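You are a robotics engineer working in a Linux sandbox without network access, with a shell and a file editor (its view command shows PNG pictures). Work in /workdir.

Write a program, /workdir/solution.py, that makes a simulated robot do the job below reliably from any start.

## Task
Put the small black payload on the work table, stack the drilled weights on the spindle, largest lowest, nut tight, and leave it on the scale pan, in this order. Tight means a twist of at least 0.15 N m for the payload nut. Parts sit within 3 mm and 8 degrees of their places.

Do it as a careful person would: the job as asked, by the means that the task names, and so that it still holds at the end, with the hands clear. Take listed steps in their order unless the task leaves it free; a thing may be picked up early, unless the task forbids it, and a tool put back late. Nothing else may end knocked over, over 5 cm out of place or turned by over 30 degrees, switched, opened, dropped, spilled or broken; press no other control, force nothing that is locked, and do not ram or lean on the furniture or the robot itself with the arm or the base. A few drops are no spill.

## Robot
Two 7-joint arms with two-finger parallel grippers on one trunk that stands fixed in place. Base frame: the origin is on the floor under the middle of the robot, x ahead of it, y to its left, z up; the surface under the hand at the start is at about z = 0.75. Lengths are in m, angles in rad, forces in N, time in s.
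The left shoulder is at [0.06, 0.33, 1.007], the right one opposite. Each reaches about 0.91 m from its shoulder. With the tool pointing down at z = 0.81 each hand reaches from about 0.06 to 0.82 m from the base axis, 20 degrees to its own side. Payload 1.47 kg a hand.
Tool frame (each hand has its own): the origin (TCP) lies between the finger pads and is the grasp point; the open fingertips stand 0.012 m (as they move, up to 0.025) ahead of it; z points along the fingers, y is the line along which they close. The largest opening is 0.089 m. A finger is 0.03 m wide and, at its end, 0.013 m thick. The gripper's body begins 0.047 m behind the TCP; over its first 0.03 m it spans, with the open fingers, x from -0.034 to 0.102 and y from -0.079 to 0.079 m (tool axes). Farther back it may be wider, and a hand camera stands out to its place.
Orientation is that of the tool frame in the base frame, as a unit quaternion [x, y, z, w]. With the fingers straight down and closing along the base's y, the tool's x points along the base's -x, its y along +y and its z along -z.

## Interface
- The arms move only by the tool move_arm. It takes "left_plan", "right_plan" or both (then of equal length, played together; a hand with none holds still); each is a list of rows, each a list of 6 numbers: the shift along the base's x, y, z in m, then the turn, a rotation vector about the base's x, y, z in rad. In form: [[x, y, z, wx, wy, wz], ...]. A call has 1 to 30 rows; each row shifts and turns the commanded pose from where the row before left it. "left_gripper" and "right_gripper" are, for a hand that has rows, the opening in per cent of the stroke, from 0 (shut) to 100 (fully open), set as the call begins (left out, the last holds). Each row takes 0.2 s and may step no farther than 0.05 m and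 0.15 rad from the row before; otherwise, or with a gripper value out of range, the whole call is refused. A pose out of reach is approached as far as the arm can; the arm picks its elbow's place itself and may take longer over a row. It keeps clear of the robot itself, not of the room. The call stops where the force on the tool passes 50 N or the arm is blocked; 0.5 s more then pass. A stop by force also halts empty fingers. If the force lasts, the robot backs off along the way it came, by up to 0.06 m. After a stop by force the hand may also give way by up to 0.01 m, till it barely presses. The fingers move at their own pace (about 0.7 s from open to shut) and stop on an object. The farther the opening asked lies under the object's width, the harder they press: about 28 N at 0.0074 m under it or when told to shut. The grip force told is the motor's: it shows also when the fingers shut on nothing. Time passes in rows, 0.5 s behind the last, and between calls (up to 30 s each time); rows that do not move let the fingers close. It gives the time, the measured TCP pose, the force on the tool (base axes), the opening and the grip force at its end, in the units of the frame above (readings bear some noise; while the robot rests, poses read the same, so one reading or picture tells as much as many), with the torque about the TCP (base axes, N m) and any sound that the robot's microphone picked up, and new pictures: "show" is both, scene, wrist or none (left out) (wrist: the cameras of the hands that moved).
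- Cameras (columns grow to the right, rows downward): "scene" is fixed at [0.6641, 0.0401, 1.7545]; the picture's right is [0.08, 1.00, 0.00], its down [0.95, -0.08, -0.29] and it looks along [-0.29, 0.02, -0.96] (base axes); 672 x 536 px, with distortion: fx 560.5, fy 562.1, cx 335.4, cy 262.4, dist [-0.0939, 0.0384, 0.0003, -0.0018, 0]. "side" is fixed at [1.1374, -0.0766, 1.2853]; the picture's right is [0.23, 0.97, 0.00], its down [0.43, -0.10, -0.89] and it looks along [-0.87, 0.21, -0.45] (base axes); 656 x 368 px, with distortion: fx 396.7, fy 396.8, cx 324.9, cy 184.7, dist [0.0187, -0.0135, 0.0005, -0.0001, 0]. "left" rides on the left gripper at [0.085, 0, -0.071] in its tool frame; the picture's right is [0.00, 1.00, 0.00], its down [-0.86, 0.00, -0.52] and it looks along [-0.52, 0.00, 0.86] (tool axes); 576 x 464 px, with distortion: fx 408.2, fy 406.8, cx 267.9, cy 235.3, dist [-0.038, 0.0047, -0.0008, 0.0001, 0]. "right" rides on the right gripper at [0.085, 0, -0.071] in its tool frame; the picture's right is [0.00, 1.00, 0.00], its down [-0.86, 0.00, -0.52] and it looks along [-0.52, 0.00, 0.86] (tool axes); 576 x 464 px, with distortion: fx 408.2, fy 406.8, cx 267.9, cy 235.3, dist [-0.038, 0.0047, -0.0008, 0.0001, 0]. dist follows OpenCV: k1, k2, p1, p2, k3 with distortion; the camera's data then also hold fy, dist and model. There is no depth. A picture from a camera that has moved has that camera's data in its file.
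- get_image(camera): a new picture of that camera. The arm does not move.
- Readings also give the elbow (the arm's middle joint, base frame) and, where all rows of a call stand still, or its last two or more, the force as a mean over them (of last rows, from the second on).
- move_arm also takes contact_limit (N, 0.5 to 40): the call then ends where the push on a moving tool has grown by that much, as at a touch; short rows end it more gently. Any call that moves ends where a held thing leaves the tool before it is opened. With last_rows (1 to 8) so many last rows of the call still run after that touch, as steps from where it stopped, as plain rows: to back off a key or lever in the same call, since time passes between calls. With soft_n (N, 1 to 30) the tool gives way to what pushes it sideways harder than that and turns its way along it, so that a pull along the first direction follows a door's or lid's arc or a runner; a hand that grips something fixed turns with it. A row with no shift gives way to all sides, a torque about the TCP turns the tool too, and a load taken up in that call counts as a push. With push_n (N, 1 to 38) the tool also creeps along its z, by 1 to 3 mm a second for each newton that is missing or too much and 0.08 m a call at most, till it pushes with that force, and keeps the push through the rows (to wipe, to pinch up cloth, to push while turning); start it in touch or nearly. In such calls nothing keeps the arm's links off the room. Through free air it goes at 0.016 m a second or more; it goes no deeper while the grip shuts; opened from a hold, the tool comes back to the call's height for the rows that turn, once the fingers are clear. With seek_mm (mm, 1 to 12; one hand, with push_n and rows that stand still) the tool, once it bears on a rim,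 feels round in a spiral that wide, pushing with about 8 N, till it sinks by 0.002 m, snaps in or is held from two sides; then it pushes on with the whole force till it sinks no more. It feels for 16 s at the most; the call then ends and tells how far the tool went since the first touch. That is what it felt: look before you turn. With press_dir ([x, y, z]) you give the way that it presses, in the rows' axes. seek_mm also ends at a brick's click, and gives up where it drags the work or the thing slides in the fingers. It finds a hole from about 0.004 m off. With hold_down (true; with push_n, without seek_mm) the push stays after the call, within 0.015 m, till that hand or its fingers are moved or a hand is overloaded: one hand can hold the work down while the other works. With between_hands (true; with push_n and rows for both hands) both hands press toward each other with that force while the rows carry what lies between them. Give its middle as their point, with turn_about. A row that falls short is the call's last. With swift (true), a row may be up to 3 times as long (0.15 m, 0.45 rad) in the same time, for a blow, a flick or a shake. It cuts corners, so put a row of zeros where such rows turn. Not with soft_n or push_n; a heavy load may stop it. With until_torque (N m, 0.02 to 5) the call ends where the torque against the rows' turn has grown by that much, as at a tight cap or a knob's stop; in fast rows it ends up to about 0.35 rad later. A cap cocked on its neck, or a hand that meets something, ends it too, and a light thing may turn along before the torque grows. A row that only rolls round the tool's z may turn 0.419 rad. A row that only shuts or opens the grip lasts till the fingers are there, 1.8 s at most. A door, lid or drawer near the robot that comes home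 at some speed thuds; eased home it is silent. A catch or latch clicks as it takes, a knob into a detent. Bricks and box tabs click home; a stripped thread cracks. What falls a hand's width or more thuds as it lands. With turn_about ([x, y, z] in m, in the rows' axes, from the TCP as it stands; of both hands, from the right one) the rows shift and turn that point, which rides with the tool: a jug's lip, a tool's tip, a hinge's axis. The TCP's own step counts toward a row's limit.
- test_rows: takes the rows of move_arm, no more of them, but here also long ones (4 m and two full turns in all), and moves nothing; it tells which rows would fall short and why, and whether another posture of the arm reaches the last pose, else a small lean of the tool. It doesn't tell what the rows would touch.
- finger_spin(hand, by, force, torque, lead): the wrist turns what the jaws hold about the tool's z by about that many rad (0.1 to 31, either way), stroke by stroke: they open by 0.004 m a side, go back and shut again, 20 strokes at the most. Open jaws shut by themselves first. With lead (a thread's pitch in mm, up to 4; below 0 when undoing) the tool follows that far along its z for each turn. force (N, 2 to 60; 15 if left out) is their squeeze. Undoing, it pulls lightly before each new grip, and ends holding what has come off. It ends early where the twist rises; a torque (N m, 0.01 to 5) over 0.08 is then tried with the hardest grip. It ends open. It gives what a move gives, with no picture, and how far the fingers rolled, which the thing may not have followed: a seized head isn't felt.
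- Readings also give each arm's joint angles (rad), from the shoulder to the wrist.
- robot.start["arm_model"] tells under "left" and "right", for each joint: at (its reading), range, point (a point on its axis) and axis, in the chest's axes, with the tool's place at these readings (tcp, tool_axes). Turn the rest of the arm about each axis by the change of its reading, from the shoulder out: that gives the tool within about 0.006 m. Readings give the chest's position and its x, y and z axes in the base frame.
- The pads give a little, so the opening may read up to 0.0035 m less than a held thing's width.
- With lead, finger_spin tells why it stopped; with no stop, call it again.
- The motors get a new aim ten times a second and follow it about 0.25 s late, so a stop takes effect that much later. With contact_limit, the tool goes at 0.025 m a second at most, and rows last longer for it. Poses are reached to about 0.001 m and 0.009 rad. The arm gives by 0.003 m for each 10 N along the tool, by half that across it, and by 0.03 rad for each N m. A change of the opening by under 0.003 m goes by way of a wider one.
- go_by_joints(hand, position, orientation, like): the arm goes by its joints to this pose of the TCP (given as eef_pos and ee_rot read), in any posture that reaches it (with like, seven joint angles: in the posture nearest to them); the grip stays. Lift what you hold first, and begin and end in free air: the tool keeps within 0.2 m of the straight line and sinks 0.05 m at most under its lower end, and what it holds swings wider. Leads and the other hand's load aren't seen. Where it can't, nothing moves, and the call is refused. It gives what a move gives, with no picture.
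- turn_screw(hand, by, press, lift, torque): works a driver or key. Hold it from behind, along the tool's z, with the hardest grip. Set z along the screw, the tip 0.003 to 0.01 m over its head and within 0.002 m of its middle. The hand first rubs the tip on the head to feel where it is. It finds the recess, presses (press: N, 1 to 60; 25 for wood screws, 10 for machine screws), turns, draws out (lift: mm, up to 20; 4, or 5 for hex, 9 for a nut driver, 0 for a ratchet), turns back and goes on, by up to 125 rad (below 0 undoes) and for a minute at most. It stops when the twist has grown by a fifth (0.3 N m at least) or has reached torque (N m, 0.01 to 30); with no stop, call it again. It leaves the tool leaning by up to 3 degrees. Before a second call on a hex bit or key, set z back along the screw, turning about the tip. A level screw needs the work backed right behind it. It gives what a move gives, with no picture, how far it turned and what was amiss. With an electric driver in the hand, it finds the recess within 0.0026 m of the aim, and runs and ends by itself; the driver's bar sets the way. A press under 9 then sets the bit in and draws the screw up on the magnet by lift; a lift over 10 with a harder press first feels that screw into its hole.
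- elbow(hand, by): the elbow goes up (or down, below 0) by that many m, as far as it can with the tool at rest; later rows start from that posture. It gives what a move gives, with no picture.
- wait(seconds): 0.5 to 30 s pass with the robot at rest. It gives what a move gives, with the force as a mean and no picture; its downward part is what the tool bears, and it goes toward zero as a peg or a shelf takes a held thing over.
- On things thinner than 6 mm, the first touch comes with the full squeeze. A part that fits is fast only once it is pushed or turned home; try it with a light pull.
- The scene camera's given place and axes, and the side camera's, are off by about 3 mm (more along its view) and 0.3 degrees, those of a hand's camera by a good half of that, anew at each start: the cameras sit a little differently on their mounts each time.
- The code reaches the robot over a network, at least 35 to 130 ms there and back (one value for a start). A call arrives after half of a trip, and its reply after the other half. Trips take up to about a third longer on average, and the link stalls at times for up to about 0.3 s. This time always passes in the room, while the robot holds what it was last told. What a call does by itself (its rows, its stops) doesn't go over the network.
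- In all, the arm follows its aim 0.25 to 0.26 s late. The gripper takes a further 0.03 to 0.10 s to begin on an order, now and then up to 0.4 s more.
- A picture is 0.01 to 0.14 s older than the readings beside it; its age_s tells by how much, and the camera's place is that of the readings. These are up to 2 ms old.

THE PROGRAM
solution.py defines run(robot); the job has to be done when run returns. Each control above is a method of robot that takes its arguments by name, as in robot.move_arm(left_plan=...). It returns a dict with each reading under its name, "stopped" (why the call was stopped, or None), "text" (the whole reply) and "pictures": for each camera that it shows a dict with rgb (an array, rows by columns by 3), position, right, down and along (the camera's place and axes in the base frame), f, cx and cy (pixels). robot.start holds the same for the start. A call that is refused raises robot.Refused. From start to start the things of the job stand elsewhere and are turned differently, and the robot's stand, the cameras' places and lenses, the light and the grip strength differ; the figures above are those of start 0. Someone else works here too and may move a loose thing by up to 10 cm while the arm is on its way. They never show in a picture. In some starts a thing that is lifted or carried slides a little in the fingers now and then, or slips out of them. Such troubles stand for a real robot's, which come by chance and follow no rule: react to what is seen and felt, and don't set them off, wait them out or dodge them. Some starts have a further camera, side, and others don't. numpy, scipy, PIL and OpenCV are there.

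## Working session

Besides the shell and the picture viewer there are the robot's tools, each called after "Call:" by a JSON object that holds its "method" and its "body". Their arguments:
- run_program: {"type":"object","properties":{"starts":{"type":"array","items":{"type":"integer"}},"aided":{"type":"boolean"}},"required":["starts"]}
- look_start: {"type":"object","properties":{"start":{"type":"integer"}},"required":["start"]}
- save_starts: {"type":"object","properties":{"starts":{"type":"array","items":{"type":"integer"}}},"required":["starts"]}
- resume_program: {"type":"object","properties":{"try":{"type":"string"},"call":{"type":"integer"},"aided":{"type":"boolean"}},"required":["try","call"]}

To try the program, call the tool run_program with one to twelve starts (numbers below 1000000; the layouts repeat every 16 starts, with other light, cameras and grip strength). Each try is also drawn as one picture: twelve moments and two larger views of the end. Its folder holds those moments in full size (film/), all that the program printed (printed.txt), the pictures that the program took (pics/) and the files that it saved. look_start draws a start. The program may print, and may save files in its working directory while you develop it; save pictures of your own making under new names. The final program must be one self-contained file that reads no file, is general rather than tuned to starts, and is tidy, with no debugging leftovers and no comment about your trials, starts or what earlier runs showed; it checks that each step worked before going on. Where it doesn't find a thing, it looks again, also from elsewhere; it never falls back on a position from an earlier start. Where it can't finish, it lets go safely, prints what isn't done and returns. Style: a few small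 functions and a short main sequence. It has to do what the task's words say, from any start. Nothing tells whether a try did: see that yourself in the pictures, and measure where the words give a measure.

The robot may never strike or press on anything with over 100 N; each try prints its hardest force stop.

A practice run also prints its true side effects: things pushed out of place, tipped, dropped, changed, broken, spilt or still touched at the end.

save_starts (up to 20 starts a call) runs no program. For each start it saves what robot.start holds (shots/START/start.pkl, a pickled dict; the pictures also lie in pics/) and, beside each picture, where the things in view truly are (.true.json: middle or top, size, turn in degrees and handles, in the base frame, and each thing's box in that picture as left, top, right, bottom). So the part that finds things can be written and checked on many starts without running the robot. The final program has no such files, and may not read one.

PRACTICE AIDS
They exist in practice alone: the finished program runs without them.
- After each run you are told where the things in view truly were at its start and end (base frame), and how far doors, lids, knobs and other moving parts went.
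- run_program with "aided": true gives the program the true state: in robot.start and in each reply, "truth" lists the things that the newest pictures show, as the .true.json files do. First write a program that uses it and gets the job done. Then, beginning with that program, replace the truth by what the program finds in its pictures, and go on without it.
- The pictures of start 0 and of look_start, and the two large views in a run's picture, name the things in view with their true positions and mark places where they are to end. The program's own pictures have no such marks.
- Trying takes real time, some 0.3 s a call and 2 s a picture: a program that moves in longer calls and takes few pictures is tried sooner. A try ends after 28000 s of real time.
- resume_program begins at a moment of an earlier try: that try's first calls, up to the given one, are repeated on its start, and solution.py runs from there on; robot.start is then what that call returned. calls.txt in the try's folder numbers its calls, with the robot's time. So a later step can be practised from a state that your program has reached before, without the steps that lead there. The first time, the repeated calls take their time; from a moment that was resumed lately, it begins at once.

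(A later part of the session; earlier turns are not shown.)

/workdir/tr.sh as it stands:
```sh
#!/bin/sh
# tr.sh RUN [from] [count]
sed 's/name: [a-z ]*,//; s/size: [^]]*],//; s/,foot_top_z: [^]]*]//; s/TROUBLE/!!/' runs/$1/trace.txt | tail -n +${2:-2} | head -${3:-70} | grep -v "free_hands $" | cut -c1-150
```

```bash
cd /workdir; cat src/arm.py
```

```text
class Trouble(Exception):
    """A step did not work."""


def orientation(pose):
    """Tool down, turned by yaw, and leaning by tilt about the line along which it closes."""
    return Rotation.from_euler("ZY", [pose.yaw, np.pi + pose.tilt]).as_matrix()


def at_height(pose, z):
    return pose._replace(position=np.r_[pose.position[:2], z])


def shifted(pose, shift):
    return pose._replace(position=pose.position + shift)


def hover_over(pose):
    return at_height(pose, max(HOVER, pose.position[2] + 0.09))


def leaning_back(pose, turn):
    """The stages by which a hand, a little over this pose, leans back."""
    return [shifted(pose, 0.03 * UP)._replace(tilt=pose.tilt + part) for part in np.linspace(0, turn, 6)]


def fingertip(width):
    """How far ahead of the TCP the fingertips stand at this opening."""
    return np.sqrt(0.055 ** 2 - (width / 2 - 0.009) ** 2) - 0.03


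def grip_pose(part, foot, yaw, tilt):
    tips = foot + (part.grip_height + 0.015 * abs(np.sin(tilt))) * UP
    return Pose(tips - orientation(Pose(tips, yaw, tilt))[:, 2] * fingertip(part.grip_width), yaw, tilt)


def hand_outline(width):
    """Points round the fingers, the body, the camera and the wrist, in the tool's axes."""
    fingers = [(x, width / 2 + thick, z) for x in (-0.015, 0, 0.015)
               for thick, z in ((0, fingertip(width)), (0.013, fingertip(width)), (0.02, 0), (0.03, -0.025))]
    rim = [(-0.034, 0), (-0.034, 0.055), (-0.02, 0.076), (0.02, 0.076), (0.102, 0.045), (0.102, 0)]
    body = [(x, y, z) for a, b in zip(rim, rim[1:]) for x, y in np.linspace(a, b, 5) for z in (-0.047, -0.09)]
    wrist = [(x, y, z) for x, y in ((-0.06, 0), (-0.042, 0.042), (0, 0.06)) for z in -np.geomspace(0.12, 0.3, 5)]
    half = np.array(fingers + body + wrist)
    return np.r_[half, half * [1, -1, 1]]


class Arm:
    def __init__(self, robot, side):
        self.robot, self.side, self.sign = robot, side, 1 if side == "left" else -1
        self.model = {key: np.array(value) for key, value in robot.start["arm_model"][side].items()}
        self.chest = np.array(robot.start["chest position"])
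        self.shoulder = self.chest + self.model["point"][0]
        self.wall = self.shoulder[1] + ELBOW_BULGE if side == "left" else np.inf
        self.other_hand = PARKS["right" if side == "left" else "left"].position
        self.mount_error, self.calibrated, self.parked, self.held = np.zeros(6), False, False, None
        self.dropped = set()
        self.read(robot.start)
        self.aim = self.position, self.rotation
        camera = robot.start["pictures"][side]
        self.mount = {key: self.rotation.T @ camera[key] for key in ("right", "down", "along")}
        self.mount["position"] = self.rotation.T @ (camera["position"] - self.position)

    def read(self, reply):
        self.position = np.array(reply[self.side + "_eef_pos"])
        self.rotation = Rotation.from_quat(reply[self.side + "_ee_rot"]).as_matrix()
        self.yaw = np.arctan2(-self.rotation[0, 1], self.rotation[1, 1])
        self.tilt = np.arctan2(self.rotation[2, 0], -self.rotation[2, 2])
        self.width = reply[self.side + "_gripper_width"]
        self.joints = np.array(reply[self.side + "_joint angles"])

    def call(self, control, aim, **arguments):
        """Run a control that aims the tool at a position and rotation, and notice a lost part."""
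        reply = getattr(self.robot, control)(**arguments)
        self.read(reply)
        arrived = not reply["stopped"] and np.linalg.norm(aim[0] - self.position) < 0.004
        self.aim = aim if arrived else (self.position, self.rotation)
        if self.held and (self.width < 0.7 * self.held.width or "left the tool" in str(reply["stopped"])):
            part, self.held = self.held.part, None
            self.dropped.add(part)
            raise Trouble(f"the {part.name} slipped out of the fingers")
        return reply

    def held_foot(self):
        return self.position + self.rotation @ self.held.offset

    def holding_at(self, foot, yaw):
        """The pose that brings the held part's foot to that place."""
        pose = Pose(foot, yaw, self.held.tilt)
        return shifted(pose, -orientation(pose) @ self.held.offset)

    def extent(self):
        """Points round the hand and round the foot of what it holds, in the tool's axes."""
        rim = 1.15 * LARGE.radius * unit(np.arange(12) * np.pi / 6) @ self.rotation
        return np.r_[hand_outline(self.width), self.held.offset + rim]

    def bearing(self, point):
        return np.arctan2(point[1] - self.shoulder[1], point[0] - self.shoulder[0])

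    def chain(self, joints):
        """Where the joints' axes and the tool are at these angles."""
        turn, shift, points, axes = np.eye(3), self.chest, [], []
        for point, axis, angle in zip(self.model["point"], self.model["axis"], joints - self.model["at"]):
            points.append(turn @ point + shift)
            axes.append(turn @ axis)
            turn = turn @ cv2.Rodrigues(axis * angle)[0]
            shift = points[-1] - turn @ point
        return np.array(points), np.array(axes), turn @ self.model["tcp"] + shift, turn @ self.model["tool_axes"].T

    def posture(self, pose):
        """Joint angles for the pose, with the elbow up and clear of the wall and the parked hand, or None."""
        goal, bearing, free = orientation(pose), self.bearing(pose.position), [0, 1, 3, 4, 5, 6]
        roll = (pose.yaw - bearing) % (2 * np.pi) - np.pi
        joints = np.array([-self.sign * bearing, 0.2, 0, 1.6, 0, 1.35, self.sign * roll])
        for _ in range(20):
            points, axes, position, rotation = self.chain(joints)
            error = np.r_[pose.position - position, Rotation.from_matrix(goal @ rotation.T).as_rotvec()]
            if np.linalg.norm(error) < 1e-4:
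                low, high = self.model["range"].T
                easy = (joints > low + 0.1).all() and (joints < high - 0.1).all() and joints[3] > 0.62
                clear = points[3, 1] + ELBOW_BULGE * abs(axes[3, 1]) < self.wall
                return joints if easy and clear and np.linalg.norm(points[5] - self.other_hand) > 0.18 else None
            jacobian = np.c_[np.cross(axes, position - points), axes][free].T
            change = np.linalg.solve(jacobian.T @ jacobian + 1e-4 * np.eye(6), jacobian.T @ error)
            joints[free] += change / max(1, abs(change).max() / 0.5)
        return None

    def reaches(self, *poses):
        return all(self.posture(pose) is not None for pose in poses)

    def follows(self, poses):
        """Whether the arm gets from each of these poses to the next without a flip of the wrist."""
        return self.reaches(*poses) and abs(np.diff([self.posture(pose) for pose in poses], axis=0)).max() < 0.6

    def sweep(self, poses):
        """The points that the hand and what it holds pass, from pose to pose by the joints."""
        stops, extent = [self.posture(pose) for pose in poses], self.extent()
        way = [self.chain(joints)[2:] for a, b in zip(stops, stops[1:]) for joints in np.linspace(a, b, 20)]
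        return np.array([position + extent @ rotation.T for position, rotation in way])

    def is_over(self, pose):
        return apart(pose.position, self.position) < 0.012 and np.cos(pose.yaw - self.yaw) > 0.98

    def halfway_to(self, pose):
        middle = (self.position + pose.position) / 2
        rolls = np.array([self.yaw - self.bearing(self.position), pose.yaw - self.bearing(pose.position)])
        return Pose(middle, self.bearing(middle) + np.mean(rolls % (2 * np.pi)), (self.tilt + pose.tilt) / 2)

    def travel(self, pose, splits=2):
        """Go through free air by the joints, which keeps the elbow in a known place. A wide swing goes in stages."""
        joints, rotation = self.posture(pose), orientation(pose)
        if joints is None:
            raise Trouble(f"a place is out of the {self.side} arm's reach")
        self.parked = False
        try:
            reply = self.call("go_by_joints", (pose.position, rotation), hand=self.side, like=joints.tolist(),
                              position=pose.position.tolist(),
                              orientation=Rotation.from_matrix(rotation).as_quat().tolist())
        except self.robot.Refused:
            if not splits:
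                raise
            self.travel(self.halfway_to(pose), splits - 1)
            return self.travel(pose, splits - 1)
        if reply["stopped"] or np.linalg.norm(self.position - pose.position) > 0.01:
            raise Trouble(f"the {self.side} arm did not get there: {reply['stopped']}")

    def rows(self, shift=np.zeros(3), turn=np.zeros(3), count=1, **options):
        aim = self.aim[0] + shift, Rotation.from_rotvec(turn).as_matrix() @ self.aim[1]
        options[self.side + "_plan"] = [(np.r_[shift, turn] / count).tolist()] * count
        return self.call("move_arm", aim, **options)

    def move(self, position, rotation=None, step=0.03, **options):
        """Go in a straight line. Tells whether something stopped the hand."""
        shift = position - self.aim[0]
        turn = np.zeros(3) if rotation is None else Rotation.from_matrix(rotation @ self.aim[1].T).as_rotvec()
        count = int(min(30, 1 + max(np.linalg.norm(shift) / step, np.linalg.norm(turn) / 0.14)))
        return bool(self.rows(shift, turn, count, **options)["stopped"])

    def feel_to(self, position, limit=5, step=0.005):
        """Go slowly, up to the first touch. Tells whether there was one."""
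        return self.move(position, step=step, contact_limit=limit)

    def rise(self, z):
        if self.aim[0][2] < z - 0.002:
            self.move(np.r_[self.aim[0][:2], z])

    def spin(self, angle, **options):
        return self.rows(turn=angle * UP, count=int(np.ceil(abs(angle) / 0.4)), **options)

    def load(self):
        """The weight that hangs in the fingers."""
        return -self.rows(count=3)[self.side + "_mean force"][2]

    def fingers(self, width):
        self.held = None
        self.rows(**{self.side + "_gripper": min(100.0, 100 * width / FULL_OPENING)})

    def grips(self, width, slack=0.0025):
        """Shut the fingers. Tells whether they stopped on something of that width."""
        self.fingers(0)
        return abs(self.width - width) < slack

    def opening(self, part):
        return part.grip_width + (0.009 if self.calibrated and part in SEATS else 0.016)

    def open_up(self):
        self.fingers(max(self.opening(self.held.part), self.width + 0.008))

    def release(self):
        self.open_up()
        self.rise(max(HOVER, self.position[2] + 0.09))

    def let_go(self):
        """Lower what the hand holds till it meets something, and leave it there."""
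        self.feel_to(np.r_[self.aim[0][:2], TABLE], limit=6)
        self.open_up()

    def look(self):
        """A picture, with the camera placed by the tool's pose, which is the steadier reading."""
        picture = dict(self.rows(show="wrist")["pictures"][self.side])
        picture.update({key: self.rotation @ vector for key, vector in self.mount.items()})
        picture["position"] += self.position
        return View(picture, self.mount_error)

    def park(self):
        if not self.parked:
            self.rise(HOVER)
            self.travel(PARKS[self.side])
            self.parked = True
```

```bash
cd /workdir; sed -n 1,300p src/job.py
```

```text
def first(options, complaint):
    for option in options:
        return option
    raise Trouble(complaint)


def is_makeshift(part, seen, pose):
    """Whether this grip only serves to move the part: it misses the flats or flanks, or looks through the hole."""
    ways = 2 if 0 < seen.lean < 2 else 6 if part.hexagon else 0
    return bool(np.cos(ways * (pose.yaw - seen.yaw)) < 0.9 or part in SEATS and pose.tilt > 0.5)


class Bench:
    """The two arms, and what is known of the things on the table."""

    def __init__(self, robot):
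        self.robot = robot
        self.right, self.left = self.arms = Arm(robot, "right"), Arm(robot, "left")
        self.table, self.pan_spot, self.places, self.spoiled, self.blanks = None, None, {}, [], []
        self.unsure, self.missed, self.on_rod, self.upside_down = set(), {DROPPED_STACK}, set(), set()

    def use(self, arm):
        for other in self.arms:
            if other is not arm:
                other.park()
        arm.rise(HOVER)
        return arm

    def surveys(self):
        """More and more pictures of the table, from new places each time."""
        views = []
        for shift in ([0, 0, 0], [0.05, 0.04, -0.04], [0.02, -0.06, -0.05]):
            for arm in self.arms:
                for pose in (shifted(pose, shift) for pose in LOOKOUTS[arm.side]):
                    if arm.reaches(pose):
                        self.use(arm).travel(pose)
                        views.append(arm.look())
            views.append(View(self.robot.get_image(camera="scene")["pictures"]["scene"]))
            yield views

    def spot(self, views, part, expected=None):
        """Find the part and note its place. One that was lost may have fallen over, or on to the pan."""
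        def allowed(seen):
            sure = is_sure(seen) or seen.lean or expected is not None and apart(seen.foot, expected) < 0.015
            mistakable = seen.lean or part in STACKS
            taken = any(apart(seen.foot, at.foot) < 0.02 for other, at in self.places.items() if other is not part)
            taken = taken or mistakable and self.room(seen.foot + 0.01 * UP, part) < -0.005
            return sure and not taken and self.table.on_scale(seen.foot) == (seen.foot[2] > CLUTTER_TOP)

        lost = part in self.missed | self.left.dropped | self.right.dropped
        levels = [TABLE, PAN] if lost or part in (PAYLOAD, BOLTED) else [TABLE]
        seen = find(views, part, levels, allowed, lost and part in (PAYLOAD, DROPPED_STACK, *SEATS),
                    doubt=lambda seen: 0.25 * sum(apart(at, seen.foot) < 0.03 for at in self.blanks))
        if seen:
            self.places[part] = seen._replace(lean=seen.lean or np.pi * (part in self.upside_down))
            self.unsure.discard(part)
        return seen

    def spot_again(self, view, part, expected=None):
        self.unsure.add(part)
        return self.spot([view], part, self.places[part].foot if part in self.places else expected)

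    def locate(self, part):
        if part in self.places and part not in self.unsure:
            return self.places[part]
        for views in self.surveys():
            if self.spot(views, part):
                return self.places[part]
            self.missed.add(part)
        raise Trouble(f"the {part.name} is nowhere to be seen")

    def rename(self, part, whole):
        self.places[whole] = self.places.pop(part)
        self.unsure.discard(whole)

    def room(self, points, but=None):
        """How far, sideways, each point is from anything that stands as high as it."""
        things = [(top, distance[self.table.cell(points)]) for top, distance in self.table.levels]
        things += [(seen.foot[2] + max(part.height, part.top), apart(points, seen.foot) - 1.15 * part.radius)
                   for part, seen in self.places.items() if part is not but]
        return np.min([np.where(points[..., 2] < top + 0.005, gap, 1) for top, gap in things], 0)

    def free_room(self, feet, but=None):
        return np.minimum(self.room(feet, but), self.table.inside[self.table.cell(feet)])

    def hand_room(self, pose, opening, but=None):
        return self.room(pose.position + hand_outline(opening) @ orientation(pose).T, but).min()

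    def ranked(self, options, part, but):
        """Of the (arm, pose, cost) options, those within reach: roomy, easy and not yet failed ones first."""
        def merit(option):
            arm, pose, cost = option
            room = self.hand_room(pose, arm.opening(part), but)
            alike = np.cos([yaw - pose.yaw for at, yaw in self.spoiled if apart(at, pose.position) < 0.04])
            failed = 0.015 - 0.015 / (1 + sum(alike > 0.7)) + 0.01 * sum(alike > 0.98)
            ease = 0.001 * np.cos(pose.yaw - arm.yaw) - 0.002 * arm.parked
            return min(room, 0.012, 4 * room + 0.03) - cost + ease - failed

        options = sorted(options, key=merit, reverse=True)
        return ((arm, pose) for arm, pose, _ in options if arm.reaches(pose, hover_over(pose)))

    def grip_for(self, part, looking=None):
        """The best arm and pose to grip the part. An arm that is `looking` at it would rather stay."""
        def option(arm, yaw, tilt, aside):
            pose = grip_pose(part, foot + aside * unit(yaw), yaw, tilt)
            hard_to_turn = lying * np.cos(yaw - seen.yaw) + (arm is self.right) + 4 * (tilt not in LOW_TILTS)
            bother = 5 * is_makeshift(part, seen, pose) - int(arm is looking and arm.is_over(pose))
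            bother += hard_to_turn if seen.lean else 0
            return arm, pose, max(0.025 * tilt, -0.04 * tilt) + 0.7 * abs(aside) + 0.005 * bother

        seen = self.locate(part)
        lying = 0 < seen.lean < 2
        foot = seen.foot + 0.015 * lying * unit(seen.yaw)
        yaws = seen.yaw + np.radians(np.arange(0, 360, 15))
        options = starmap(option, product(self.arms, yaws, TILTS + LOW_TILTS, (0, 0.006, -0.006)))
        return first(self.ranked(options, part, part), f"no way to get at the {part.name}")

    def drop_poses(self, arm, foot, but=None):
        """Poses that bring the held part's foot to that place, the best first."""
        options = [(arm, arm.holding_at(foot, yaw), 0) for yaw in arm.yaw + np.radians(np.arange(0, 360, 20))]
        return (pose for _, pose in self.ranked(options, arm.held.part, but))

    def table_poses(self, arm, merit):
        """Poses that put the held part on the table, the places of the highest merit first."""
        feet = self.table.points[::2, ::2].reshape(-1, 3)
        feet = feet[abs(apart(feet, arm.shoulder) - 0.52) < 0.2 + 0.1 * abs(arm.held.tilt)]
        for foot in feet[np.argsort(0.03 * apart(feet, arm.position) - merit(feet))][:600]:
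            yield from self.drop_poses(arm, foot)

    def turning_poses(self, arm, turn):
        """Poses that put the held part on the table, and leave the hand room to lean back that far."""
        for (step, clear), swing in product(((5, 0.05), (5, 0.033), (2, 0.033)), range(0, 180, 30)):
            feet = self.table.points[::step, ::step].reshape(-1, 3)
            for foot in sorted(feet[self.free_room(feet) > clear], key=partial(apart, arm.position)):
                for yaw in arm.bearing(foot) + np.pi + np.radians([swing, -swing]):
                    pose = arm.holding_at(foot, yaw)
                    stages = leaning_back(pose._replace(tilt=min(pose.tilt, LOW_TILTS[0])), turn)
                    ends = [at_height(stage, pose.position[2]) for stage in (stages[0], stages[-1])]
                    if min(self.hand_room(end, arm.width + 0.016) for end in ends) > 0.005 and arm.follows(stages):
                        yield pose

    def open_ground(self, feet):
        return self.free_room(feet).clip(max=0.06)

    def skim(self, arm, goal):
        """Feel the way toward the goal, as far as the held part can go close over what it stood on."""
        def is_clear(shift):
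            pose = Pose(arm.position + shift, arm.yaw, arm.tilt)
            return self.room(points + shift).min() > 0.012 and arm.reaches(pose, hover_over(pose))

        points = arm.position + arm.extent() @ arm.rotation.T
        shifts = np.linspace(0, 1, 25)[:, None] * (goal.position - arm.position) * [1, 1, 0]
        ends = [np.zeros(3)]
        for lift in (0.015, 0.03, 0.045):
            ends += takewhile(is_clear, shifts + lift * UP)
        start, end = arm.aim[0], arm.aim[0] + max(ends, key=lambda shift: np.hypot(*shift[:2]) - shift[2])
        arm.rise(end[2])
        if arm.feel_to(end, limit=8, step=0.01):
            arm.feel_to(np.r_[start[:2], end[2]], limit=8, step=0.01)
            part = arm.held.part
            arm.let_go()
            raise Trouble(f"the {part.name} touched something while it was carried")

    def routes(self, arm, goal, lowest):
        """Clear ways for the held part to a place over the goal: the roomy, low and short ones first."""
        spots = self.table.points[::10, ::10][self.table.inside[::10, ::10] > 0]
        detours = apart(spots, arm.position) + apart(spots, goal.position) - apart(arm.position, goal.position)
        spots = spots[np.argsort(detours)[:(detours < 0.3).sum()]]
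        for margin, level in product((0.012, 0.003), np.unique(np.maximum(lowest, CARRY_LEVELS))):
            z = arm.position[2] + max(0, level - arm.held_foot()[2])
            start = at_height(Pose(arm.position, arm.yaw, goal.tilt), z)
            end = at_height(goal, min(z, hover_over(goal).position[2]))
            vias = [[at_height(pose._replace(position=spot), z)]
                    for spot in spots[self.room(spots + (level - TABLE) * UP) > 0.04] for pose in (start, end)]
            for route in ([start, *via, end] for via in [[]] + vias):
                if arm.reaches(*route) and self.room(arm.sweep(route)).min() > margin:
                    yield route

    def carry(self, arm, goal, lowest=TABLE):
        """Take the held part to a place over the goal: low at first, then round or over the taller things."""
        self.skim(arm, goal)
        start, *route = first(self.routes(arm, goal, lowest), f"no way to carry the {arm.held.part.name}")
        arm.rise(start.position[2])
        for pose in route:
            arm.travel(pose)


def approach(bench, part):
    """Bring an open hand over the part, looking again until the part stays where it was expected."""
    arm, pose = bench.grip_for(part)
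    for _ in range(7):
        bench.use(arm).travel(hover_over(pose))
        arm.fingers(arm.opening(part))
        view = arm.look()
        looking = arm if bench.spot_again(view, part) else None
        if not looking:
            bench.spoiled.append((arm.position, arm.yaw))
            bench.blanks.append(arm.position)
        for other in SEATS.keys() & bench.places.keys() - {part}:
            bench.spot([view], other)
        arm, pose = bench.grip_for(part, looking)
        if arm is looking and arm.is_over(pose):
            return arm, pose
    raise Trouble(f"the {part.name} is not where it was seen")


def lower_round(arm, part, pose):
    arm.move(np.r_[pose.position[:2], arm.aim[0][2]], orientation(pose))
    if arm.feel_to(pose.position):
        raise Trouble(f"the hand touched something on its way to the {part.name}")


def take_hold(bench, arm, part, tilt, loosely=False):
    """Shut the fingers on the part, and note how it sits in them."""
    foot = bench.places[part].foot
    if not arm.grips(part.grip_width, 0.6 * part.grip_width if loosely else 0.0025):
        raise Trouble(f"the fingers missed the {part.name}")
    if part in SEATS and not loosely:
        foot = fit_hole(arm.look(), part, foot, 0.004)
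        if foot is None:
            raise Trouble(f"the {part.name} sits badly in the fingers")
    arm.held = Hold(part, arm.rotation.T @ (foot - arm.position), tilt, min(arm.width, part.grip_width))
    del bench.places[part]


def grab(bench, arm, part, grip):
    """Take the part in whatever way it lies, with the fingers wide apart."""
    arm.fingers(part.grip_width + 0.024)
    lower_round(arm, part, grip)
    take_hold(bench, arm, part, grip.tilt, loosely=True)


def turn_over(bench, arm, part, grip):
    """Take a fallen part to where the hand has room to lean back, and turn it till it falls toward upright.
    One that could only be gripped awkwardly is just laid there, facing the way that suits the next grip."""
    seen = bench.places[part]
    turn, wrong_end = np.radians(76 if seen.lean > 1.6 else 52), seen.lean < 2 and np.cos(grip.yaw - seen.yaw) > 0
    grab(bench, arm, part, grip)
    poses = (pose._replace(yaw=pose.yaw + np.pi * wrong_end) for pose in bench.turning_poses(arm, turn))
    pose = first((pose for pose in poses if bench.hand_room(pose, arm.width + 0.016) > 0.005
                  and arm.reaches(pose, hover_over(pose))), f"no room to turn the {part.name} over")
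    bench.carry(arm, pose)
    stages = leaning_back(pose, turn)[:1 if wrong_end or grip.tilt not in LOW_TILTS else None]
    for stage in stages:
        arm.travel(stage)
    arm.let_go()
    if len(stages) > 1:
        bench.upside_down.discard(part)
    for stage in stages[::-1] + [hover_over(pose)]:
        arm.travel(stage)
    bench.spoiled.clear()
    bench.spot_again(arm.look(), part)


def stand_up(bench, part):
    """Bring an open hand over the part. One that is hemmed in is first moved clear, a fallen one set upright."""
    for _ in range(6):
        arm, pose = approach(bench, part)
        if is_makeshift(part, bench.places[part], pose):
            grab(bench, arm, part, pose)
            put_on_table(bench, arm, bench.open_ground)
        elif bench.places[part].lean:
            turn_over(bench, arm, part, pose)
        else:
            return arm, pose
    raise Trouble(f"the {part.name} will not stand upright")


def pick(bench, part):
    arm, pose = stand_up(bench, part)
    lower_round(arm, part, pose)
    take_hold(bench, arm, part, pose.tilt)
    return arm


def sight_hold(arm, view):
    """The held part's foot in the tool's axes. A hole that has moved in the picture has mostly slid down."""
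    part, foot = arm.held.part, arm.held_foot()
    seen = fit_hole(view, part, foot, 0.006)
    if seen is None:
        raise Trouble(f"the {part.name} has shifted in the fingers")
    ray = seen + part.top * UP - view.eye
    slope = apart(seen, view.eye) / -ray[2]
    sunk = max(0, apart(foot, view.eye) - apart(seen, view.eye)) * slope / (slope ** 2 + 0.05)
    return arm.rotation.T @ (seen - sunk * ray / ray[2] - arm.position)


def set_down(bench, arm, level):
    """Lower the held part until it stands, let go of it, and see that it stays."""
    part = arm.held.part
    touched = arm.feel_to(arm.aim[0] + (level - 0.012 - arm.held_foot()[2]) * UP, limit=6)
    foot, most_slide = arm.held_foot(), part.top - part.grip_height + 0.003
    if not touched or foot[2] > level + most_slide:
        bench.table.block(foot)
        raise Trouble(f"the {part.name} found no place to stand")
    arm.release()
    seen = bench.spot_again(arm.look(), part, foot)
    if not seen or seen.lean or apart(seen.foot, foot) > 0.02:
```

```bash
cd /workdir; sed -n 301,580p src/job.py; cat src/dev.py
```

```text
        raise Trouble(f"the {part.name} does not stand where it was put")


def put_on_table(bench, arm, merit):
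    pose = first(bench.table_poses(arm, merit), f"no place for the {arm.held.part.name}")
    bench.carry(arm, pose)
    set_down(bench, arm, TABLE)


def working_room(bench, feet):
    """The least margin that the spindle would have there, for both arms and a hand that turns over it."""
    margins = [bench.free_room(feet, SPINDLE) - 0.045,
               bench.room(feet + (PAN - 0.01 - TABLE) * UP, PAYLOAD) - 0.06,
               bench.room(feet + (PAN + 0.03 - TABLE) * UP, PAYLOAD) - 0.105]
    return np.min(margins + [0.155 - abs(apart(feet, arm.shoulder) - 0.505) for arm in bench.arms], 0)


def work_spot(bench):
    """The spindle's own place if there is room enough round it, else a better one."""
    foot = bench.locate(SPINDLE).foot
    feet = np.r_[[foot], bench.table.points.reshape(-1, 3)]
    merit = np.minimum(working_room(bench, feet), 0.02) - 0.03 * apart(feet, foot)
    return foot if merit[0] > min(-0.005, merit.max() - 0.008) else feet[merit.argmax()]


def calibrate(bench, arm):
    """Find how the hand's camera sits on its mount, from views of the spindle's disc all round."""
    views, pixels, foot = [], [], bench.locate(SPINDLE).foot
    bench.use(arm).fingers(FULL_OPENING)
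    poses = [at_height(Pose(foot - ahead * unit(yaw), yaw, 0), z)
             for turn, ahead, z in CALIBRATION_VIEWS for yaw in [arm.bearing(foot) + np.pi + turn]]
    for pose in filter(arm.reaches, poses):
        arm.travel(pose)
        view = arm.look()
        seen = bench.spot_again(view, SPINDLE)
        if seen and apart(seen.foot, foot) > 0.012:
            raise Trouble("the spindle is not where it was seen")
        if seen and is_sure(seen):
            views.append(view)
            pixels.append(view.project(seen.foot + SPINDLE.height * UP))
        if len(views) == 5:
            break
    else:
        raise Trouble("the spindle cannot be made out")

    def misfit(unknowns):
        middle = np.r_[unknowns[6:], TABLE + SPINDLE.height]
        shown = [view.correct(unknowns[:6]).project(middle) for view in views]
        return np.r_[np.ravel(np.subtract(shown, pixels)) / 0.25, unknowns[:3] / 0.002, unknowns[3:6] / 0.003]

    best = least_squares(misfit, np.r_[np.zeros(6), foot[:2]], x_scale=0.002)
    if abs(best.fun).max() > 5:
        raise Trouble("the views of the spindle do not agree")
    arm.mount_error, arm.calibrated = best.x[:6], True
    bench.places[SPINDLE] = seen._replace(foot=np.r_[best.x[6:], TABLE])


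def sight_rod(bench, arm, pose, base):
    """See the rod and the held part's hole in one picture. Gives the TCP's place with the part on the tip."""
    part, expected = arm.held.part, bench.places[base].foot
    height = ROD_TIP + 0.05 + arm.position[2] - arm.held_foot()[2]
    aside = (0.03 + 0.1 * pose.tilt) * unit(pose.yaw)
    arm.move(np.r_[(expected + aside)[:2], height], orientation(pose))
    view = arm.look()
    seen = bench.spot_again(view, base)
    if not seen or apart(seen.foot, expected) > 0.015:
        raise Trouble("the spindle is not where it was seen")
    rod = seen.foot if base is SPINDLE else fit_rod(view, seen.foot, SEATS[part])
    return np.r_[rod[:2], ROD_TIP] - orientation(pose) @ sight_hold(arm, view)


def enters(arm, on_tip, depth):
    """Lower the held part over the rod's tip. Tells whether it went down that far."""
    arm.move(on_tip + 0.018 * UP)
    arm.feel_to(on_tip - 0.008 * UP, limit=3, step=0.002)
    if on_tip[2] - 0.0024 < arm.position[2]:
        return False
    if depth > 0.012:
        arm.feel_to(on_tip - (depth + 0.003) * UP)
    return depth < 0.012 or arm.position[2] < on_tip[2] - 0.012


def look_around(bench):
    bench.right.park()
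    for views in bench.surveys():
        payload = find(views, PAYLOAD, [PAN])
        found = {part: find(views, part) for part in (SPINDLE, *SEATS)}
        if payload and all(found.values()):
            break
    if not payload:
        raise Trouble("the payload is nowhere to be seen")
    bench.places = {part: seen for part, seen in found.items() if seen}
    bench.table = Table(views + [View(bench.robot.start["pictures"]["scene"])], payload.foot, bench.places)
    bench.places[PAYLOAD], bench.pan_spot = payload, payload.foot
    bench.left.wall = max(bench.left.wall, bench.table.left_edge) + 0.005


def clear_pan(bench):
    spot = work_spot(bench)
    put_on_table(bench, pick(bench, PAYLOAD),
                 lambda feet: np.minimum(bench.free_room(feet), apart(feet, spot) - 0.04).clip(max=0.08))


def ready_spindle(bench):
    spot = work_spot(bench)
    if apart(spot, bench.places[SPINDLE].foot) > 0:
        put_on_table(bench, pick(bench, SPINDLE), lambda feet: -apart(feet, spot))
    for arm in sorted(bench.arms, key=lambda arm: arm.parked):
        if not arm.calibrated:
            calibrate(bench, arm)


def slip_on(bench, part):
    """Pick the part up and let it down the rod."""
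    base = SPINDLE if part is LARGE else STACK
    if base is SPINDLE:
        ready_spindle(bench)
    seat = np.r_[bench.locate(base).foot[:2], SEATS[part]]
    arm = pick(bench, part)
    pose = first(bench.drop_poses(arm, seat, base), "no way to reach the spindle")
    bench.carry(arm, pose, ROD_TIP + 0.03)
    for nudge in NUDGES @ unit(pose.yaw + np.array([0, np.pi / 2])):
        if enters(arm, sight_rod(bench, arm, pose, base) + nudge, ROD_TIP - SEATS[part]):
            arm.release()
            bench.rename(base, STACK)
            return bench.on_rod.add(part)
        arm.rise(arm.position[2] + 0.025)
    raise Trouble(f"the {part.name} would not go on the rod")


def reach_nut(bench, stack):
    """Put the left hand's open fingers round the nut of the stack, the wrist wound back."""
    arm = bench.left
    for turn in (0, -1.5, -3, 0, -4.5):
        foot = bench.locate(stack).foot
        pose = grip_pose(stack, foot, arm.bearing(foot) + WOUND, 0)
        bench.use(arm).travel(hover_over(pose._replace(yaw=pose.yaw + turn)))
        arm.fingers(arm.opening(stack))
        seen = bench.spot_again(arm.look(), stack)
        if seen and np.linalg.norm(seen.foot - foot) < 0.01:
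            pose = shifted(pose, seen.foot - foot)
            arm.travel(hover_over(pose))
            lower_round(arm, stack, pose)
            return pose
    raise Trouble("the stack is not where it was seen")


def turn_nut(bench):
    """Run the nut down, pressing the spindle to the table so that it stays behind and does not wander off."""
    arm, home = bench.left, bench.locate(STACK).foot
    for _ in range(STROKES):
        reach_nut(bench, STACK)
        if not arm.grips(NUT.grip_width):
            raise Trouble("the fingers missed the nut")
        arm.spin(-STROKE, shift=np.clip(home - bench.places[STACK].foot, -0.002, 0.002), push_n=10)
        arm.fingers(arm.opening(STACK) + 0.006)
    bench.rename(STACK, BOLTED)


def lift_stack(bench):
    """Take the stack up by its nut, unless the left hand has it already."""
    arm = bench.left
    if not arm.held:
        if BOLTED not in bench.places or BOLTED in bench.unsure:
            bench.places.pop(BOLTED, None)
            stand_up(bench, DROPPED_STACK)
            bench.rename(DROPPED_STACK, BOLTED)
        reach_nut(bench, BOLTED)
        seen = bench.places[BOLTED]
        take_hold(bench, arm, BOLTED, 0)
        arm.held = arm.held._replace(offset=arm.held.offset * [0, 0, 1])
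        arm.rise(arm.position[2] + 0.02)
        if arm.load() < 2.5:
            arm.held = arm.held._replace(part=NUT, offset=arm.held.offset - (SEATS[NUT] - TABLE) * UP)
            bench.places[STACK] = seen
            bench.on_rod.remove(NUT)
            bench.upside_down |= {NUT} & (bench.left.dropped | bench.right.dropped)
            raise Trouble("the nut has not caught the thread")


def twist(arm):
    """Turn the nut till the twist between the hands is ample, or the fingers slide round it. Gives the most it was."""
    torques, most, wound = [0], 0, WOUND
    while wound > WOUND - STROKE and most < AMPLY_TIGHT and sum(torque > 0.1 for torque in torques) < 20:
        step = 0.05 if max(torques[-3:]) > 0.06 else 0.2
        reply, wound = arm.spin(-step), wound - step
        torques.append((reply["left_wrist_torque"][2] - reply["right_wrist_torque"][2]) / 2)
        most = max(most, np.mean(torques[-2:]))
    return most


def tighten(bench):
    """Hold the lifted stack's disc with the right hand, and turn the nut against it with the left."""
    left, right = bench.left, bench.right
    if NUT not in bench.on_rod:
        slip_on(bench, NUT)
    if STACK in bench.places:
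        turn_nut(bench)
    lift_stack(bench)
    bench.carry(left, Pose(MEETING, left.bearing(MEETING) + WOUND, 0), MEETING[2])
    hold, pose = left.held, Pose(left.aim[0], left.yaw, 0)
    grip = Pose(left.held_foot() + [0, -0.008, SPINDLE.height - 0.018], -np.pi / 2, np.pi / 2)
    right.travel(shifted(grip, [0, -0.1, 0.08]))
    right.fingers(0.066)
    right.move(grip.position + [0, -0.07, 0])
    try:
        if right.feel_to(grip.position) or not right.grips(2 * SPINDLE.radius):
            raise Trouble("the right hand missed the disc")
        for _ in range(4):
            most = twist(left)
            if most > TIGHT_ENOUGH:
                return print(f"The nut is tight: {most:.2f} N m.")
            left.fingers(left.opening(BOLTED))
            left.spin((pose.yaw - left.yaw) % (2 * np.pi))
            left.travel(pose)
            left.fingers(0)
            left.held = hold
        raise Trouble("the nut does not get tight")
    finally:
        right.fingers(0.066)
        right.move(grip.position + [0, -0.07, 0])
        right.move(grip.position + [0, -0.1, 0.08])
        right.park()


def leave_on_pan(bench):
    arm = bench.left
    lift_stack(bench)
    bench.carry(arm, first(bench.drop_poses(arm, bench.pan_spot), "no way to reach the pan"), PAN + 0.06)
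    set_down(bench, arm, PAN)


def free_hands(bench):
    """Put down what a hand holds, and take the hands up from the table."""
    for arm in bench.arms:
        if arm.held:
            put_on_table(bench, arm, bench.open_ground)
        elif not arm.parked:
            arm.fingers(arm.width + 0.009)
            arm.rise(HOVER)


def succeeds(bench, name, step):
    try:
        step(bench)
        return True
    except (Trouble, bench.robot.Refused) as trouble:
        print(f"Could not {name}: {trouble}.")
        return False


def achieves(bench, name, step):
    """Try a step several times, with free hands after each failure."""
    for _ in range(ATTEMPTS):
        if succeeds(bench, name, step):
            return True
        bench.spoiled += [(arm.position, arm.yaw) for arm in bench.arms]
        if not any(succeeds(bench, "free the hands", free_hands) for _ in range(3)):
            succeeds(bench, "let go", lambda bench: [arm.let_go() for arm in bench.arms if arm.held])
    return False


def run(robot):
    bench = Bench(robot)
    steps = [("look over the table", look_around), ("put the payload on the table", clear_pan),
             *((f"put the {part.name} on the spindle", partial(slip_on, part=part)) for part in SEATS),
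             ("tighten the nut", tighten), ("leave the stack on the pan", leave_on_pan)]
    while steps and achieves(bench, *steps[0]):
        steps.pop(0)
    succeeds(bench, "take the hands away", lambda bench: [arm.park() for arm in bench.arms])
    print("Not done: " + "; ".join(name for name, _ in steps) + "." if steps else "Done.")


# ---------------- dev harness ----------------
import pickle, time, traceback
_LOG = []; _TRUTH = {}; _TXT = []
_NAMES = {'large weight': 'large drilled weight', 'medium weight': 'medium drilled weight', 'small weight': 'small drilled weight', 'nut': 'payload nut', 'spindle': 'payload spindle', 'payload': 'small black payload', 'stack': 'payload spindle', 'bolted stack': 'payload spindle', 'dropped stack': 'payload spindle'}
def _say(*a):
    _TXT.append(' '.join(str(x) for x in a))
class _Spy:
    def __init__(s, robot): s._r = robot; s.start = robot.start; s.Refused = robot.Refused; s.n = 0; s.t = 0
    def __getattr__(s, name):
        def f(**kw):
            s.n += 1
            try: r = getattr(s._r, name)(**kw)
            except s._r.Refused as e:
                _say('REFUSED', name, e); raise
            s.t = r.get('time', s.t)
            t = r.get('truth'); t = t.get('things', t) if isinstance(t, dict) else t
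            if t and r.get('pictures'): _TRUTH.update({x['name']: x for x in t})
            keep = {k: v for k, v in r.items() if k not in ('pictures', 'truth')}
            _LOG.append(dict(n=s.n, name=name, kw=kw, r=keep, pics=r.get('pictures'), truth={x['name']: x for x in t or []} if r.get('pictures') else None))
            odd = [k for k in r if 'leant' in k or 'reach' in k or 'sound' in k or 'heard' in k]
            if odd or (r.get('stopped') and 'contact_limit' not in kw): _say('  !', s.n, name, r.get('stopped'), [(k, r[k]) for k in odd])
            return r
        return f
def _wrap(name, show):
    g = globals(); f = g[name]
    def w(*a, **k):
        try: out = f(*a, **k)
        except Trouble as e:
            _say(f'{_SPY.n} t{_SPY.t:.0f} {name} TROUBLE {e}'); raise
        try: _say(f'{_SPY.n} t{_SPY.t:.0f} {name}', show(out, *a, **k))
        except Exception as e: _say(name, 'showfail', repr(e))
        return out
    g[name] = w
def _mm(v): return np.round(np.array(v) * 1000, 1).tolist()
def _err(part, foot):
    t = _TRUTH.get(_NAMES.get(part.name))
    return (_mm(foot[:2] - t['centre'][:2]), _mm(foot[2] - t['foot_top_z'][0]), t['tilt']) if t else ''
def _note(kind, **k): _LOG.append(dict(name='note', kind=kind, n=_SPY.n, **k))
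def _s_look(o, b):
    _note('table', table=dict(vars(b.table)), places={p.name: tuple(s) for p, s in b.places.items()})
    return {p.name[:3]: (s.foot[:2].round(3).tolist(), round(float(s.score), 2)) for p, s in b.places.items()}, 'edge', round(b.table.left_edge, 3)
def _s_approach(o, b, part):
    arm, p = o
    room = b.room(p.position + hand_outline(arm.opening(part)) @ orientation(p).T, part).min()
    return part.name[:3], arm.side[0], p.position.round(3), 'yaw', round(np.degrees(p.yaw) % 360), 'tilt', round(np.degrees(p.tilt)), 'room', _mm(room), _err(part, b.places[part].foot), 'lean', round(np.degrees(b.places[part].lean)), round(b.places[part].score, 2)
def _s_hold(o, b, arm, part, tilt, loosely=False):
    _note('pick', part=part.name, side=arm.side, mount=arm.mount_error, foot=arm.held_foot(), tilt=tilt, cam=arm.mount)
    return part.name[:3], _mm(arm.held.offset), _mm(arm.width), 'loose' * loosely, _err(part, arm.held_foot())
def _s_rod(tip, b, arm, pose, base):
    off = _LAST['off']; rod = tip + orientation(pose) @ off; foot = arm.position + arm.rotation @ off
    _note('rod', part=arm.held.part.name, side=arm.side, mount=arm.mount_error, foot=foot, rod=rod, tilt=pose.tilt, cam=arm.mount, hexagon=b.places[base].foot)
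    return _err(SPINDLE, rod)[:1], 'hex', _mm((rod - b.places[base].foot)[:2]), 'slid', _mm(off - arm.held.offset), _err(arm.held.part, foot)
_LAST = {}
_sh = sight_hold
def sight_hold(arm, view):
    _LAST['off'] = _sh(arm, view); return _LAST['off']
_wrap('look_around', _s_look); _wrap('approach', _s_approach); _wrap('take_hold', _s_hold); _wrap('sight_rod', _s_rod)
_wrap('put_on_table', lambda o, b, arm, m: arm.position.round(3))
_wrap('calibrate', lambda o, b, arm: (arm.side, _mm(arm.mount_error), _err(SPINDLE, b.places[SPINDLE].foot)[:1]))
_wrap('enters', lambda o, arm, tip, depth: (bool(o), _mm(arm.position - tip), _mm(depth)))
_wrap('reach_nut', lambda o, b, st: _err(SPINDLE, b.places[st].foot))
_wrap('turn_over', lambda o, b, arm, part, pose: (part in b.places and round(b.places[part].lean, 1), _TRUTH[_NAMES[part.name]]))
_wrap('twist', lambda o, arm: round(o, 3))
for _n in ('slip_on', 'turn_nut', 'tighten', 'leave_on_pan', 'free_hands', 'clear_pan'): _wrap(_n, lambda o, *a, **k: '')
_sk = Bench.skim
def _skim(b, arm, goal):
    p = arm.position; _sk(b, arm, goal); _say('   skim', round(1000 * apart(p, arm.position)), 'lift', round(1000 * (arm.position - p)[2]), 'left', round(1000 * apart(goal.position, arm.position)))
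Bench.skim = _skim
_ro = Bench.routes
def _routes(b, arm, goal, lowest):
    t0 = time.process_time()
    for r in _ro(b, arm, goal, lowest):
        _say('   route', [p.position[:2].round(2).tolist() for p in r[1:]], 'foot z', round(r[0].position[2] - arm.position[2] + arm.held_foot()[2], 3), 'cpu', round(time.process_time() - t0, 1)); yield r
Bench.routes = _routes
_run = run
def run(robot):
    global _SPY
    _SPY = _Spy(robot); t0 = time.process_time()
    try: _run(_SPY)
    except Exception: print(traceback.format_exc()[-900:])
    _say('cpu', round(time.process_time() - t0))
    open('trace.txt', 'w').write('\n'.join(_TXT).replace('np.float64', '').replace('array', '').replace("'", '').replace(', ', ',') + '\n')
    for e in _LOG:
        for p in (e.get('pics') or {}).values(): p['rgb'] = cv2.imencode('.png', p['rgb'])[1]
    pickle.dump(_LOG, open('log.pkl', 'wb'))
```

```bash
cd /workdir; ls runs | grep 041; cat runs/041_start93/printed.txt; ./tr.sh 041_start93 2 120; cat lg.py off.py mont.py
```

```text
041_start100
041_start101
041_start104
041_start106
041_start92
041_start93
041_start94
041_start95
041_start96
041_start97
041_start98
041_start99
Could not put the large weight on the spindle: the large weight has shifted in the fingers.
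Could not put the nut on the spindle: the nut slipped out of the fingers.
Could not put the nut on the spindle: the nut sits badly in the fingers.
Could not put the nut on the spindle: the hand touched something on its way to the nut.
Could not put the nut on the spindle: the hand touched something on its way to the nut.
Could not put the nut on the spindle: the hand touched something on its way to the nut.
Could not put the nut on the spindle: the hand touched something on its way to the nut.
Could not put the nut on the spindle: the hand touched something on its way to the nut.
Could not put the nut on the spindle: the nut sits badly in the fingers.
Could not put the nut on the spindle: the nut is not where it was seen.
Could not put the nut on the spindle: the hand touched something on its way to the nut.
Not done: put the nut on the spindle; tighten the nut; leave the stack on the pan.
15 t38 approach (pay,l,([0.597,0.263,0.883]),yaw,194,tilt,0,room,33.0,([1.8,0.1],0.0,0),lean,0,(1.25))
18 t49 take_hold (pay,[0.4,0.3,25.9],46.0,,([1.8,0.1],0.0,0))
   skim 146 lift 14 left 0
   route [[0.74,0.31]] foot z 0.871 cpu 0.0
25 t68 put_on_table [0.736 0.308 0.942]
25 t68 clear_pan 
36 t86 calibrate (left,[-0.2,0.2,-0.4,1.1,-0.6,6.5],([-0.5,-0.3],))
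49 t106 calibrate (right,[0.4,-0.7,2.5,2.3,1.0,-1.4],([-0.2,-0.0],))
53 t116 approach (lar,r,([0.592,0.021,0.776]),yaw,144,tilt,0,room,16.5,([0.2,-0.4],0.0,0),lean,0,(0.88))
57 t131 take_hold (lar,[-0.6,0.4,24.9],46.0,,([-0.6,-0.7],0.0,0))
   skim 61 lift 16 left 71
   route [[0.46,0.0]] foot z 0.85 cpu 0.0
63 t140 sight_rod !! the large weight has shifted in the fingers
63 t140 slip_on !! the large weight has shifted in the fingers
   skim 59 lift 15 left 1
   route [[0.38,0.04]] foot z 0.885 cpu 0.0
70 t159 put_on_table [0.381 0.045 0.939]
73 t165 approach (lar,r,([0.386,0.044,0.776]),yaw,4,tilt,0,room,12.8,([0.0,-0.0],0.0,0),lean,0,(0.98))
77 t179 take_hold (lar,[-0.1,0.3,24.1],46.1,,([0.3,0.6],0.0,0))
   skim 0 lift 0 left 85
   route [[0.46,0.0]] foot z 0.85 cpu 0.0
82 t185 sight_rod (([-0.3,-0.1],),hex,[0.0,0.0],slid,[0.0,-0.0,0.0],([0.5,-0.1],-0.3,0))
85 t193 enters (True,[-0.3,-0.7,-60.2],61.0)
87 t196 slip_on 
90 t202 approach (med,r,([ 0.318,-0.03 , 0.777]),yaw,305,tilt,0,room,39.4,([-0.6,0.1],0.0,0),lean,0,(0.83))
94 t216 take_hold (med,[-2.0,0.3,28.1],34.1,,([1.3,-0.3],0.0,0))
   skim 53 lift 16 left 91
   route [[0.46,0.0]] foot z 0.85 cpu 0.0
100 t226 sight_rod (([-0.4,0.0],),hex,[-0.2,-0.2],slid,[0.0,0.0,0.6],([0.7,0.2],-0.9,0))
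103 t233 enters (True,[0.6,0.1,-40.1],40.0)
105 t236 slip_on 
108 t244 approach (sma,r,([ 0.724,-0.043, 0.78 ]),yaw,235,tilt,8,room,28.0,([0.4,0.9],0.0,0),lean,0,(0.91))
112 t256 take_hold (sma,[-1.5,0.4,31.7],27.1,,([0.1,-0.0],0.0,0))
   skim 190 lift 30 left 79
   route [[0.46,0.0]] foot z 0.85 cpu 0.0
118 t270 sight_rod (([0.0,0.7],),hex,[0.4,0.2],slid,[-3.7,-0.2,-0.5],([-1.8,-3.1],-3.0,4))
121 t276 enters (False,[0.8,0.8,-4.2],23.0)
124 t281 sight_rod (([-0.0,0.7],),hex,[0.3,0.2],slid,[-4.0,-0.1,-0.6],([-1.3,-3.3],-3.2,4))
127 t287 enters (False,[-0.4,-0.7,-4.1],23.0)
130 t290 sight_rod (([0.2,0.5],),hex,[0.3,0.2],slid,[-3.6,-0.2,-0.5],([-1.6,-2.8],-3.4,4))
133 t297 enters (True,[0.5,1.1,-25.8],23.0)
135 t299 slip_on 
139 t308 approach (nut,l,([0.747,0.136,0.78 ]),yaw,165,tilt,8,room,21.5,([0.2,-0.2],0.0,0),lean,0,(0.87))
143 t320 take_hold (nut,[-1.2,0.4,31.0],25.5,,([-0.4,0.3],0.0,0))
   skim 0 lift 0 left 319
   route [[0.72,0.1],[0.46,0.0]] foot z 0.85 cpu 0.6
149 t328 sight_rod (([0.3,-0.0],),hex,[0.5,-0.1],slid,[-0.2,-0.1,2.8],([0.5,-0.5],1.0,1))
151 t332 enters !! the nut slipped out of the fingers
151 t332 slip_on !! the nut slipped out of the fingers
179 t385 approach (nut,l,([0.435,0.037,0.778]),yaw,120,tilt,0,room,0.1,([0.7,-1.5],0.0,180),lean,0,(0.57))
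183 t398 take_hold !! the nut sits badly in the fingers
183 t398 slip_on !! the nut sits badly in the fingers
188 t410 approach (nut,l,([0.443,0.024,0.782]),yaw,300,tilt,24,room,-8.9,([0.6,-0.2],0.0,180),lean,0,(0.68))
190 t420 slip_on !! the hand touched something on its way to the nut
207 t457 approach (nut,l,([0.436,0.037,0.778]),yaw,105,tilt,0,room,-4.9,([0.6,-1.6],0.0,180),lean,0,(0.6))
209 t468 slip_on !! the hand touched something on its way to the nut
214 t475 approach (nut,l,([0.437,0.038,0.778]),yaw,90,tilt,0,room,-8.5,([0.0,-1.1],0.0,180),lean,0,(0.58))
216 t486 slip_on !! the hand touched something on its way to the nut
221 t496 approach (nut,l,([0.426,0.033,0.78 ]),yaw,0,tilt,-8,room,-9.6,([-1.5,-0.1],0.0,180),lean,0,(0.87))
223 t507 slip_on !! the hand touched something on its way to the nut
228 t520 approach (nut,l,([0.438,0.029,0.782]),yaw,285,tilt,24,room,-4.0,([0.4,-0.1],0.0,180),lean,0,(0.74))
230 t530 slip_on !! the hand touched something on its way to the nut
238 t546 approach (nut,l,([0.439,0.031,0.778]),yaw,135,tilt,0,room,-8.0,([1.7,-1.9],0.0,180),lean,0,(0.53))
242 t559 take_hold !! the nut sits badly in the fingers
242 t559 slip_on !! the nut sits badly in the fingers
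265 t601 approach !! the nut is not where it was seen
265 t601 slip_on !! the nut is not where it was seen
273 t621 approach (nut,r,([0.445,0.026,0.782]),yaw,315,tilt,24,room,-5.7,([0.6,0.0],0.0,180),lean,0,(0.77))
275 t631 slip_on !! the hand touched something on its way to the nut
cpu 152
import pickle, numpy as np, cv2, sys
np.set_printoptions(suppress=True, linewidth=200, precision=4)
from scipy.spatial.transform import Rotation
def load(run):
    L = pickle.load(open(f'runs/{run}/log.pkl','rb'))
    return L
def calls(run): return {e['n']:e for e in load(run) if e['name']!='note'}
def pic(e, cam=None):
    p = dict(e['pics'][cam or list(e['pics'])[0]]); p['rgb']=cv2.imdecode(p['rgb'],1); return p
def yaw(q):
    R=Rotation.from_quat(q).as_matrix(); return np.degrees(np.arctan2(-R[0,1],R[1,1]))%360
def line(e, sides=('left','right')):
    r=e['r']; kw={k:v for k,v in e['kw'].items() if 'plan' not in k and k not in('like','orientation','position')}
    pl=[(k[0],len(v),np.sum(v,0).round(4).tolist()) for k,v in e['kw'].items() if 'plan' in k]
    s=f"{e['n']} t{r.get('time',0):.1f} {e['name'][:4]} {pl if pl else ''} {kw if kw else ''}"
    for a in sides:
        if a+'_eef_pos' in r: s+=f" |{a[0]} {r[a+'_eef_pos']} y{yaw(r[a+'_ee_rot']):.1f} F{r[a+'_ft_force']} T{r[a+'_wrist_torque']} w{r[a+'_gripper_width']} g{r[a+'_grip_force']}"
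    return s.replace(', ',',')+(' STOP' if r.get('stopped') else '')
if __name__=='__main__':
    C=calls(sys.argv[1]); a,b=int(sys.argv[2]),int(sys.argv[3]); sides={'l':('left',),'r':('right',),'b':('left','right')}[sys.argv[4]]
    for n in range(a,b+1):
        if n in C: print(line(C[n],sides))
import pickle, glob, importlib, time; from lg import *
import clean as S
class Fake:
    Refused=RuntimeError
    def __init__(s,k): s.start=pickle.load(open(f'shots/{k%16}/start.pkl','rb'))
PARTS={p.name:p for p in (S.PAYLOAD,S.SPINDLE,*S.SEATS)}
def bench(run):
    k=int(run.split('start')[1]); b=S.Bench(Fake(k))
    T=[e for e in load(run) if e.get('kind')=='table'][0]
    b.table=S.Table.__new__(S.Table); vars(b.table).update(T['table'])
    b.places={PARTS[n]:S.Sighting(*v) for n,v in T['places'].items()}; b.pan_spot=b.places[S.PAYLOAD].foot
    b.left.wall=max(b.left.wall,b.table.left_edge)+0.005
    return b
import sys,cv2,numpy as np
def mont(ims,out,cols=3,scale=1.0,labels=None):
    ims=[cv2.imread(i) if isinstance(i,str) else i for i in ims]
    h=max(i.shape[0] for i in ims); w=max(i.shape[1] for i in ims)
    rows=(len(ims)+cols-1)//cols
    M=np.zeros((rows*h,cols*w,3),np.uint8)
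    for k,i in enumerate(ims):
        i=i.copy()
        if labels: cv2.putText(i,str(labels[k]),(4,16),0,0.5,(0,255,0),1)
        M[k//cols*h:k//cols*h+i.shape[0],k%cols*w:k%cols*w+i.shape[1]]=i
    if scale!=1: M=cv2.resize(M,None,fx=scale,fy=scale,interpolation=cv2.INTER_AREA if scale<1 else cv2.INTER_CUBIC)
    cv2.imwrite(out,M)
if __name__=='__main__':
    mont(sys.argv[4:],sys.argv[1],int(sys.argv[2]),float(sys.argv[3]),[f.split('/')[-1] for f in sys.argv[4:]])
```

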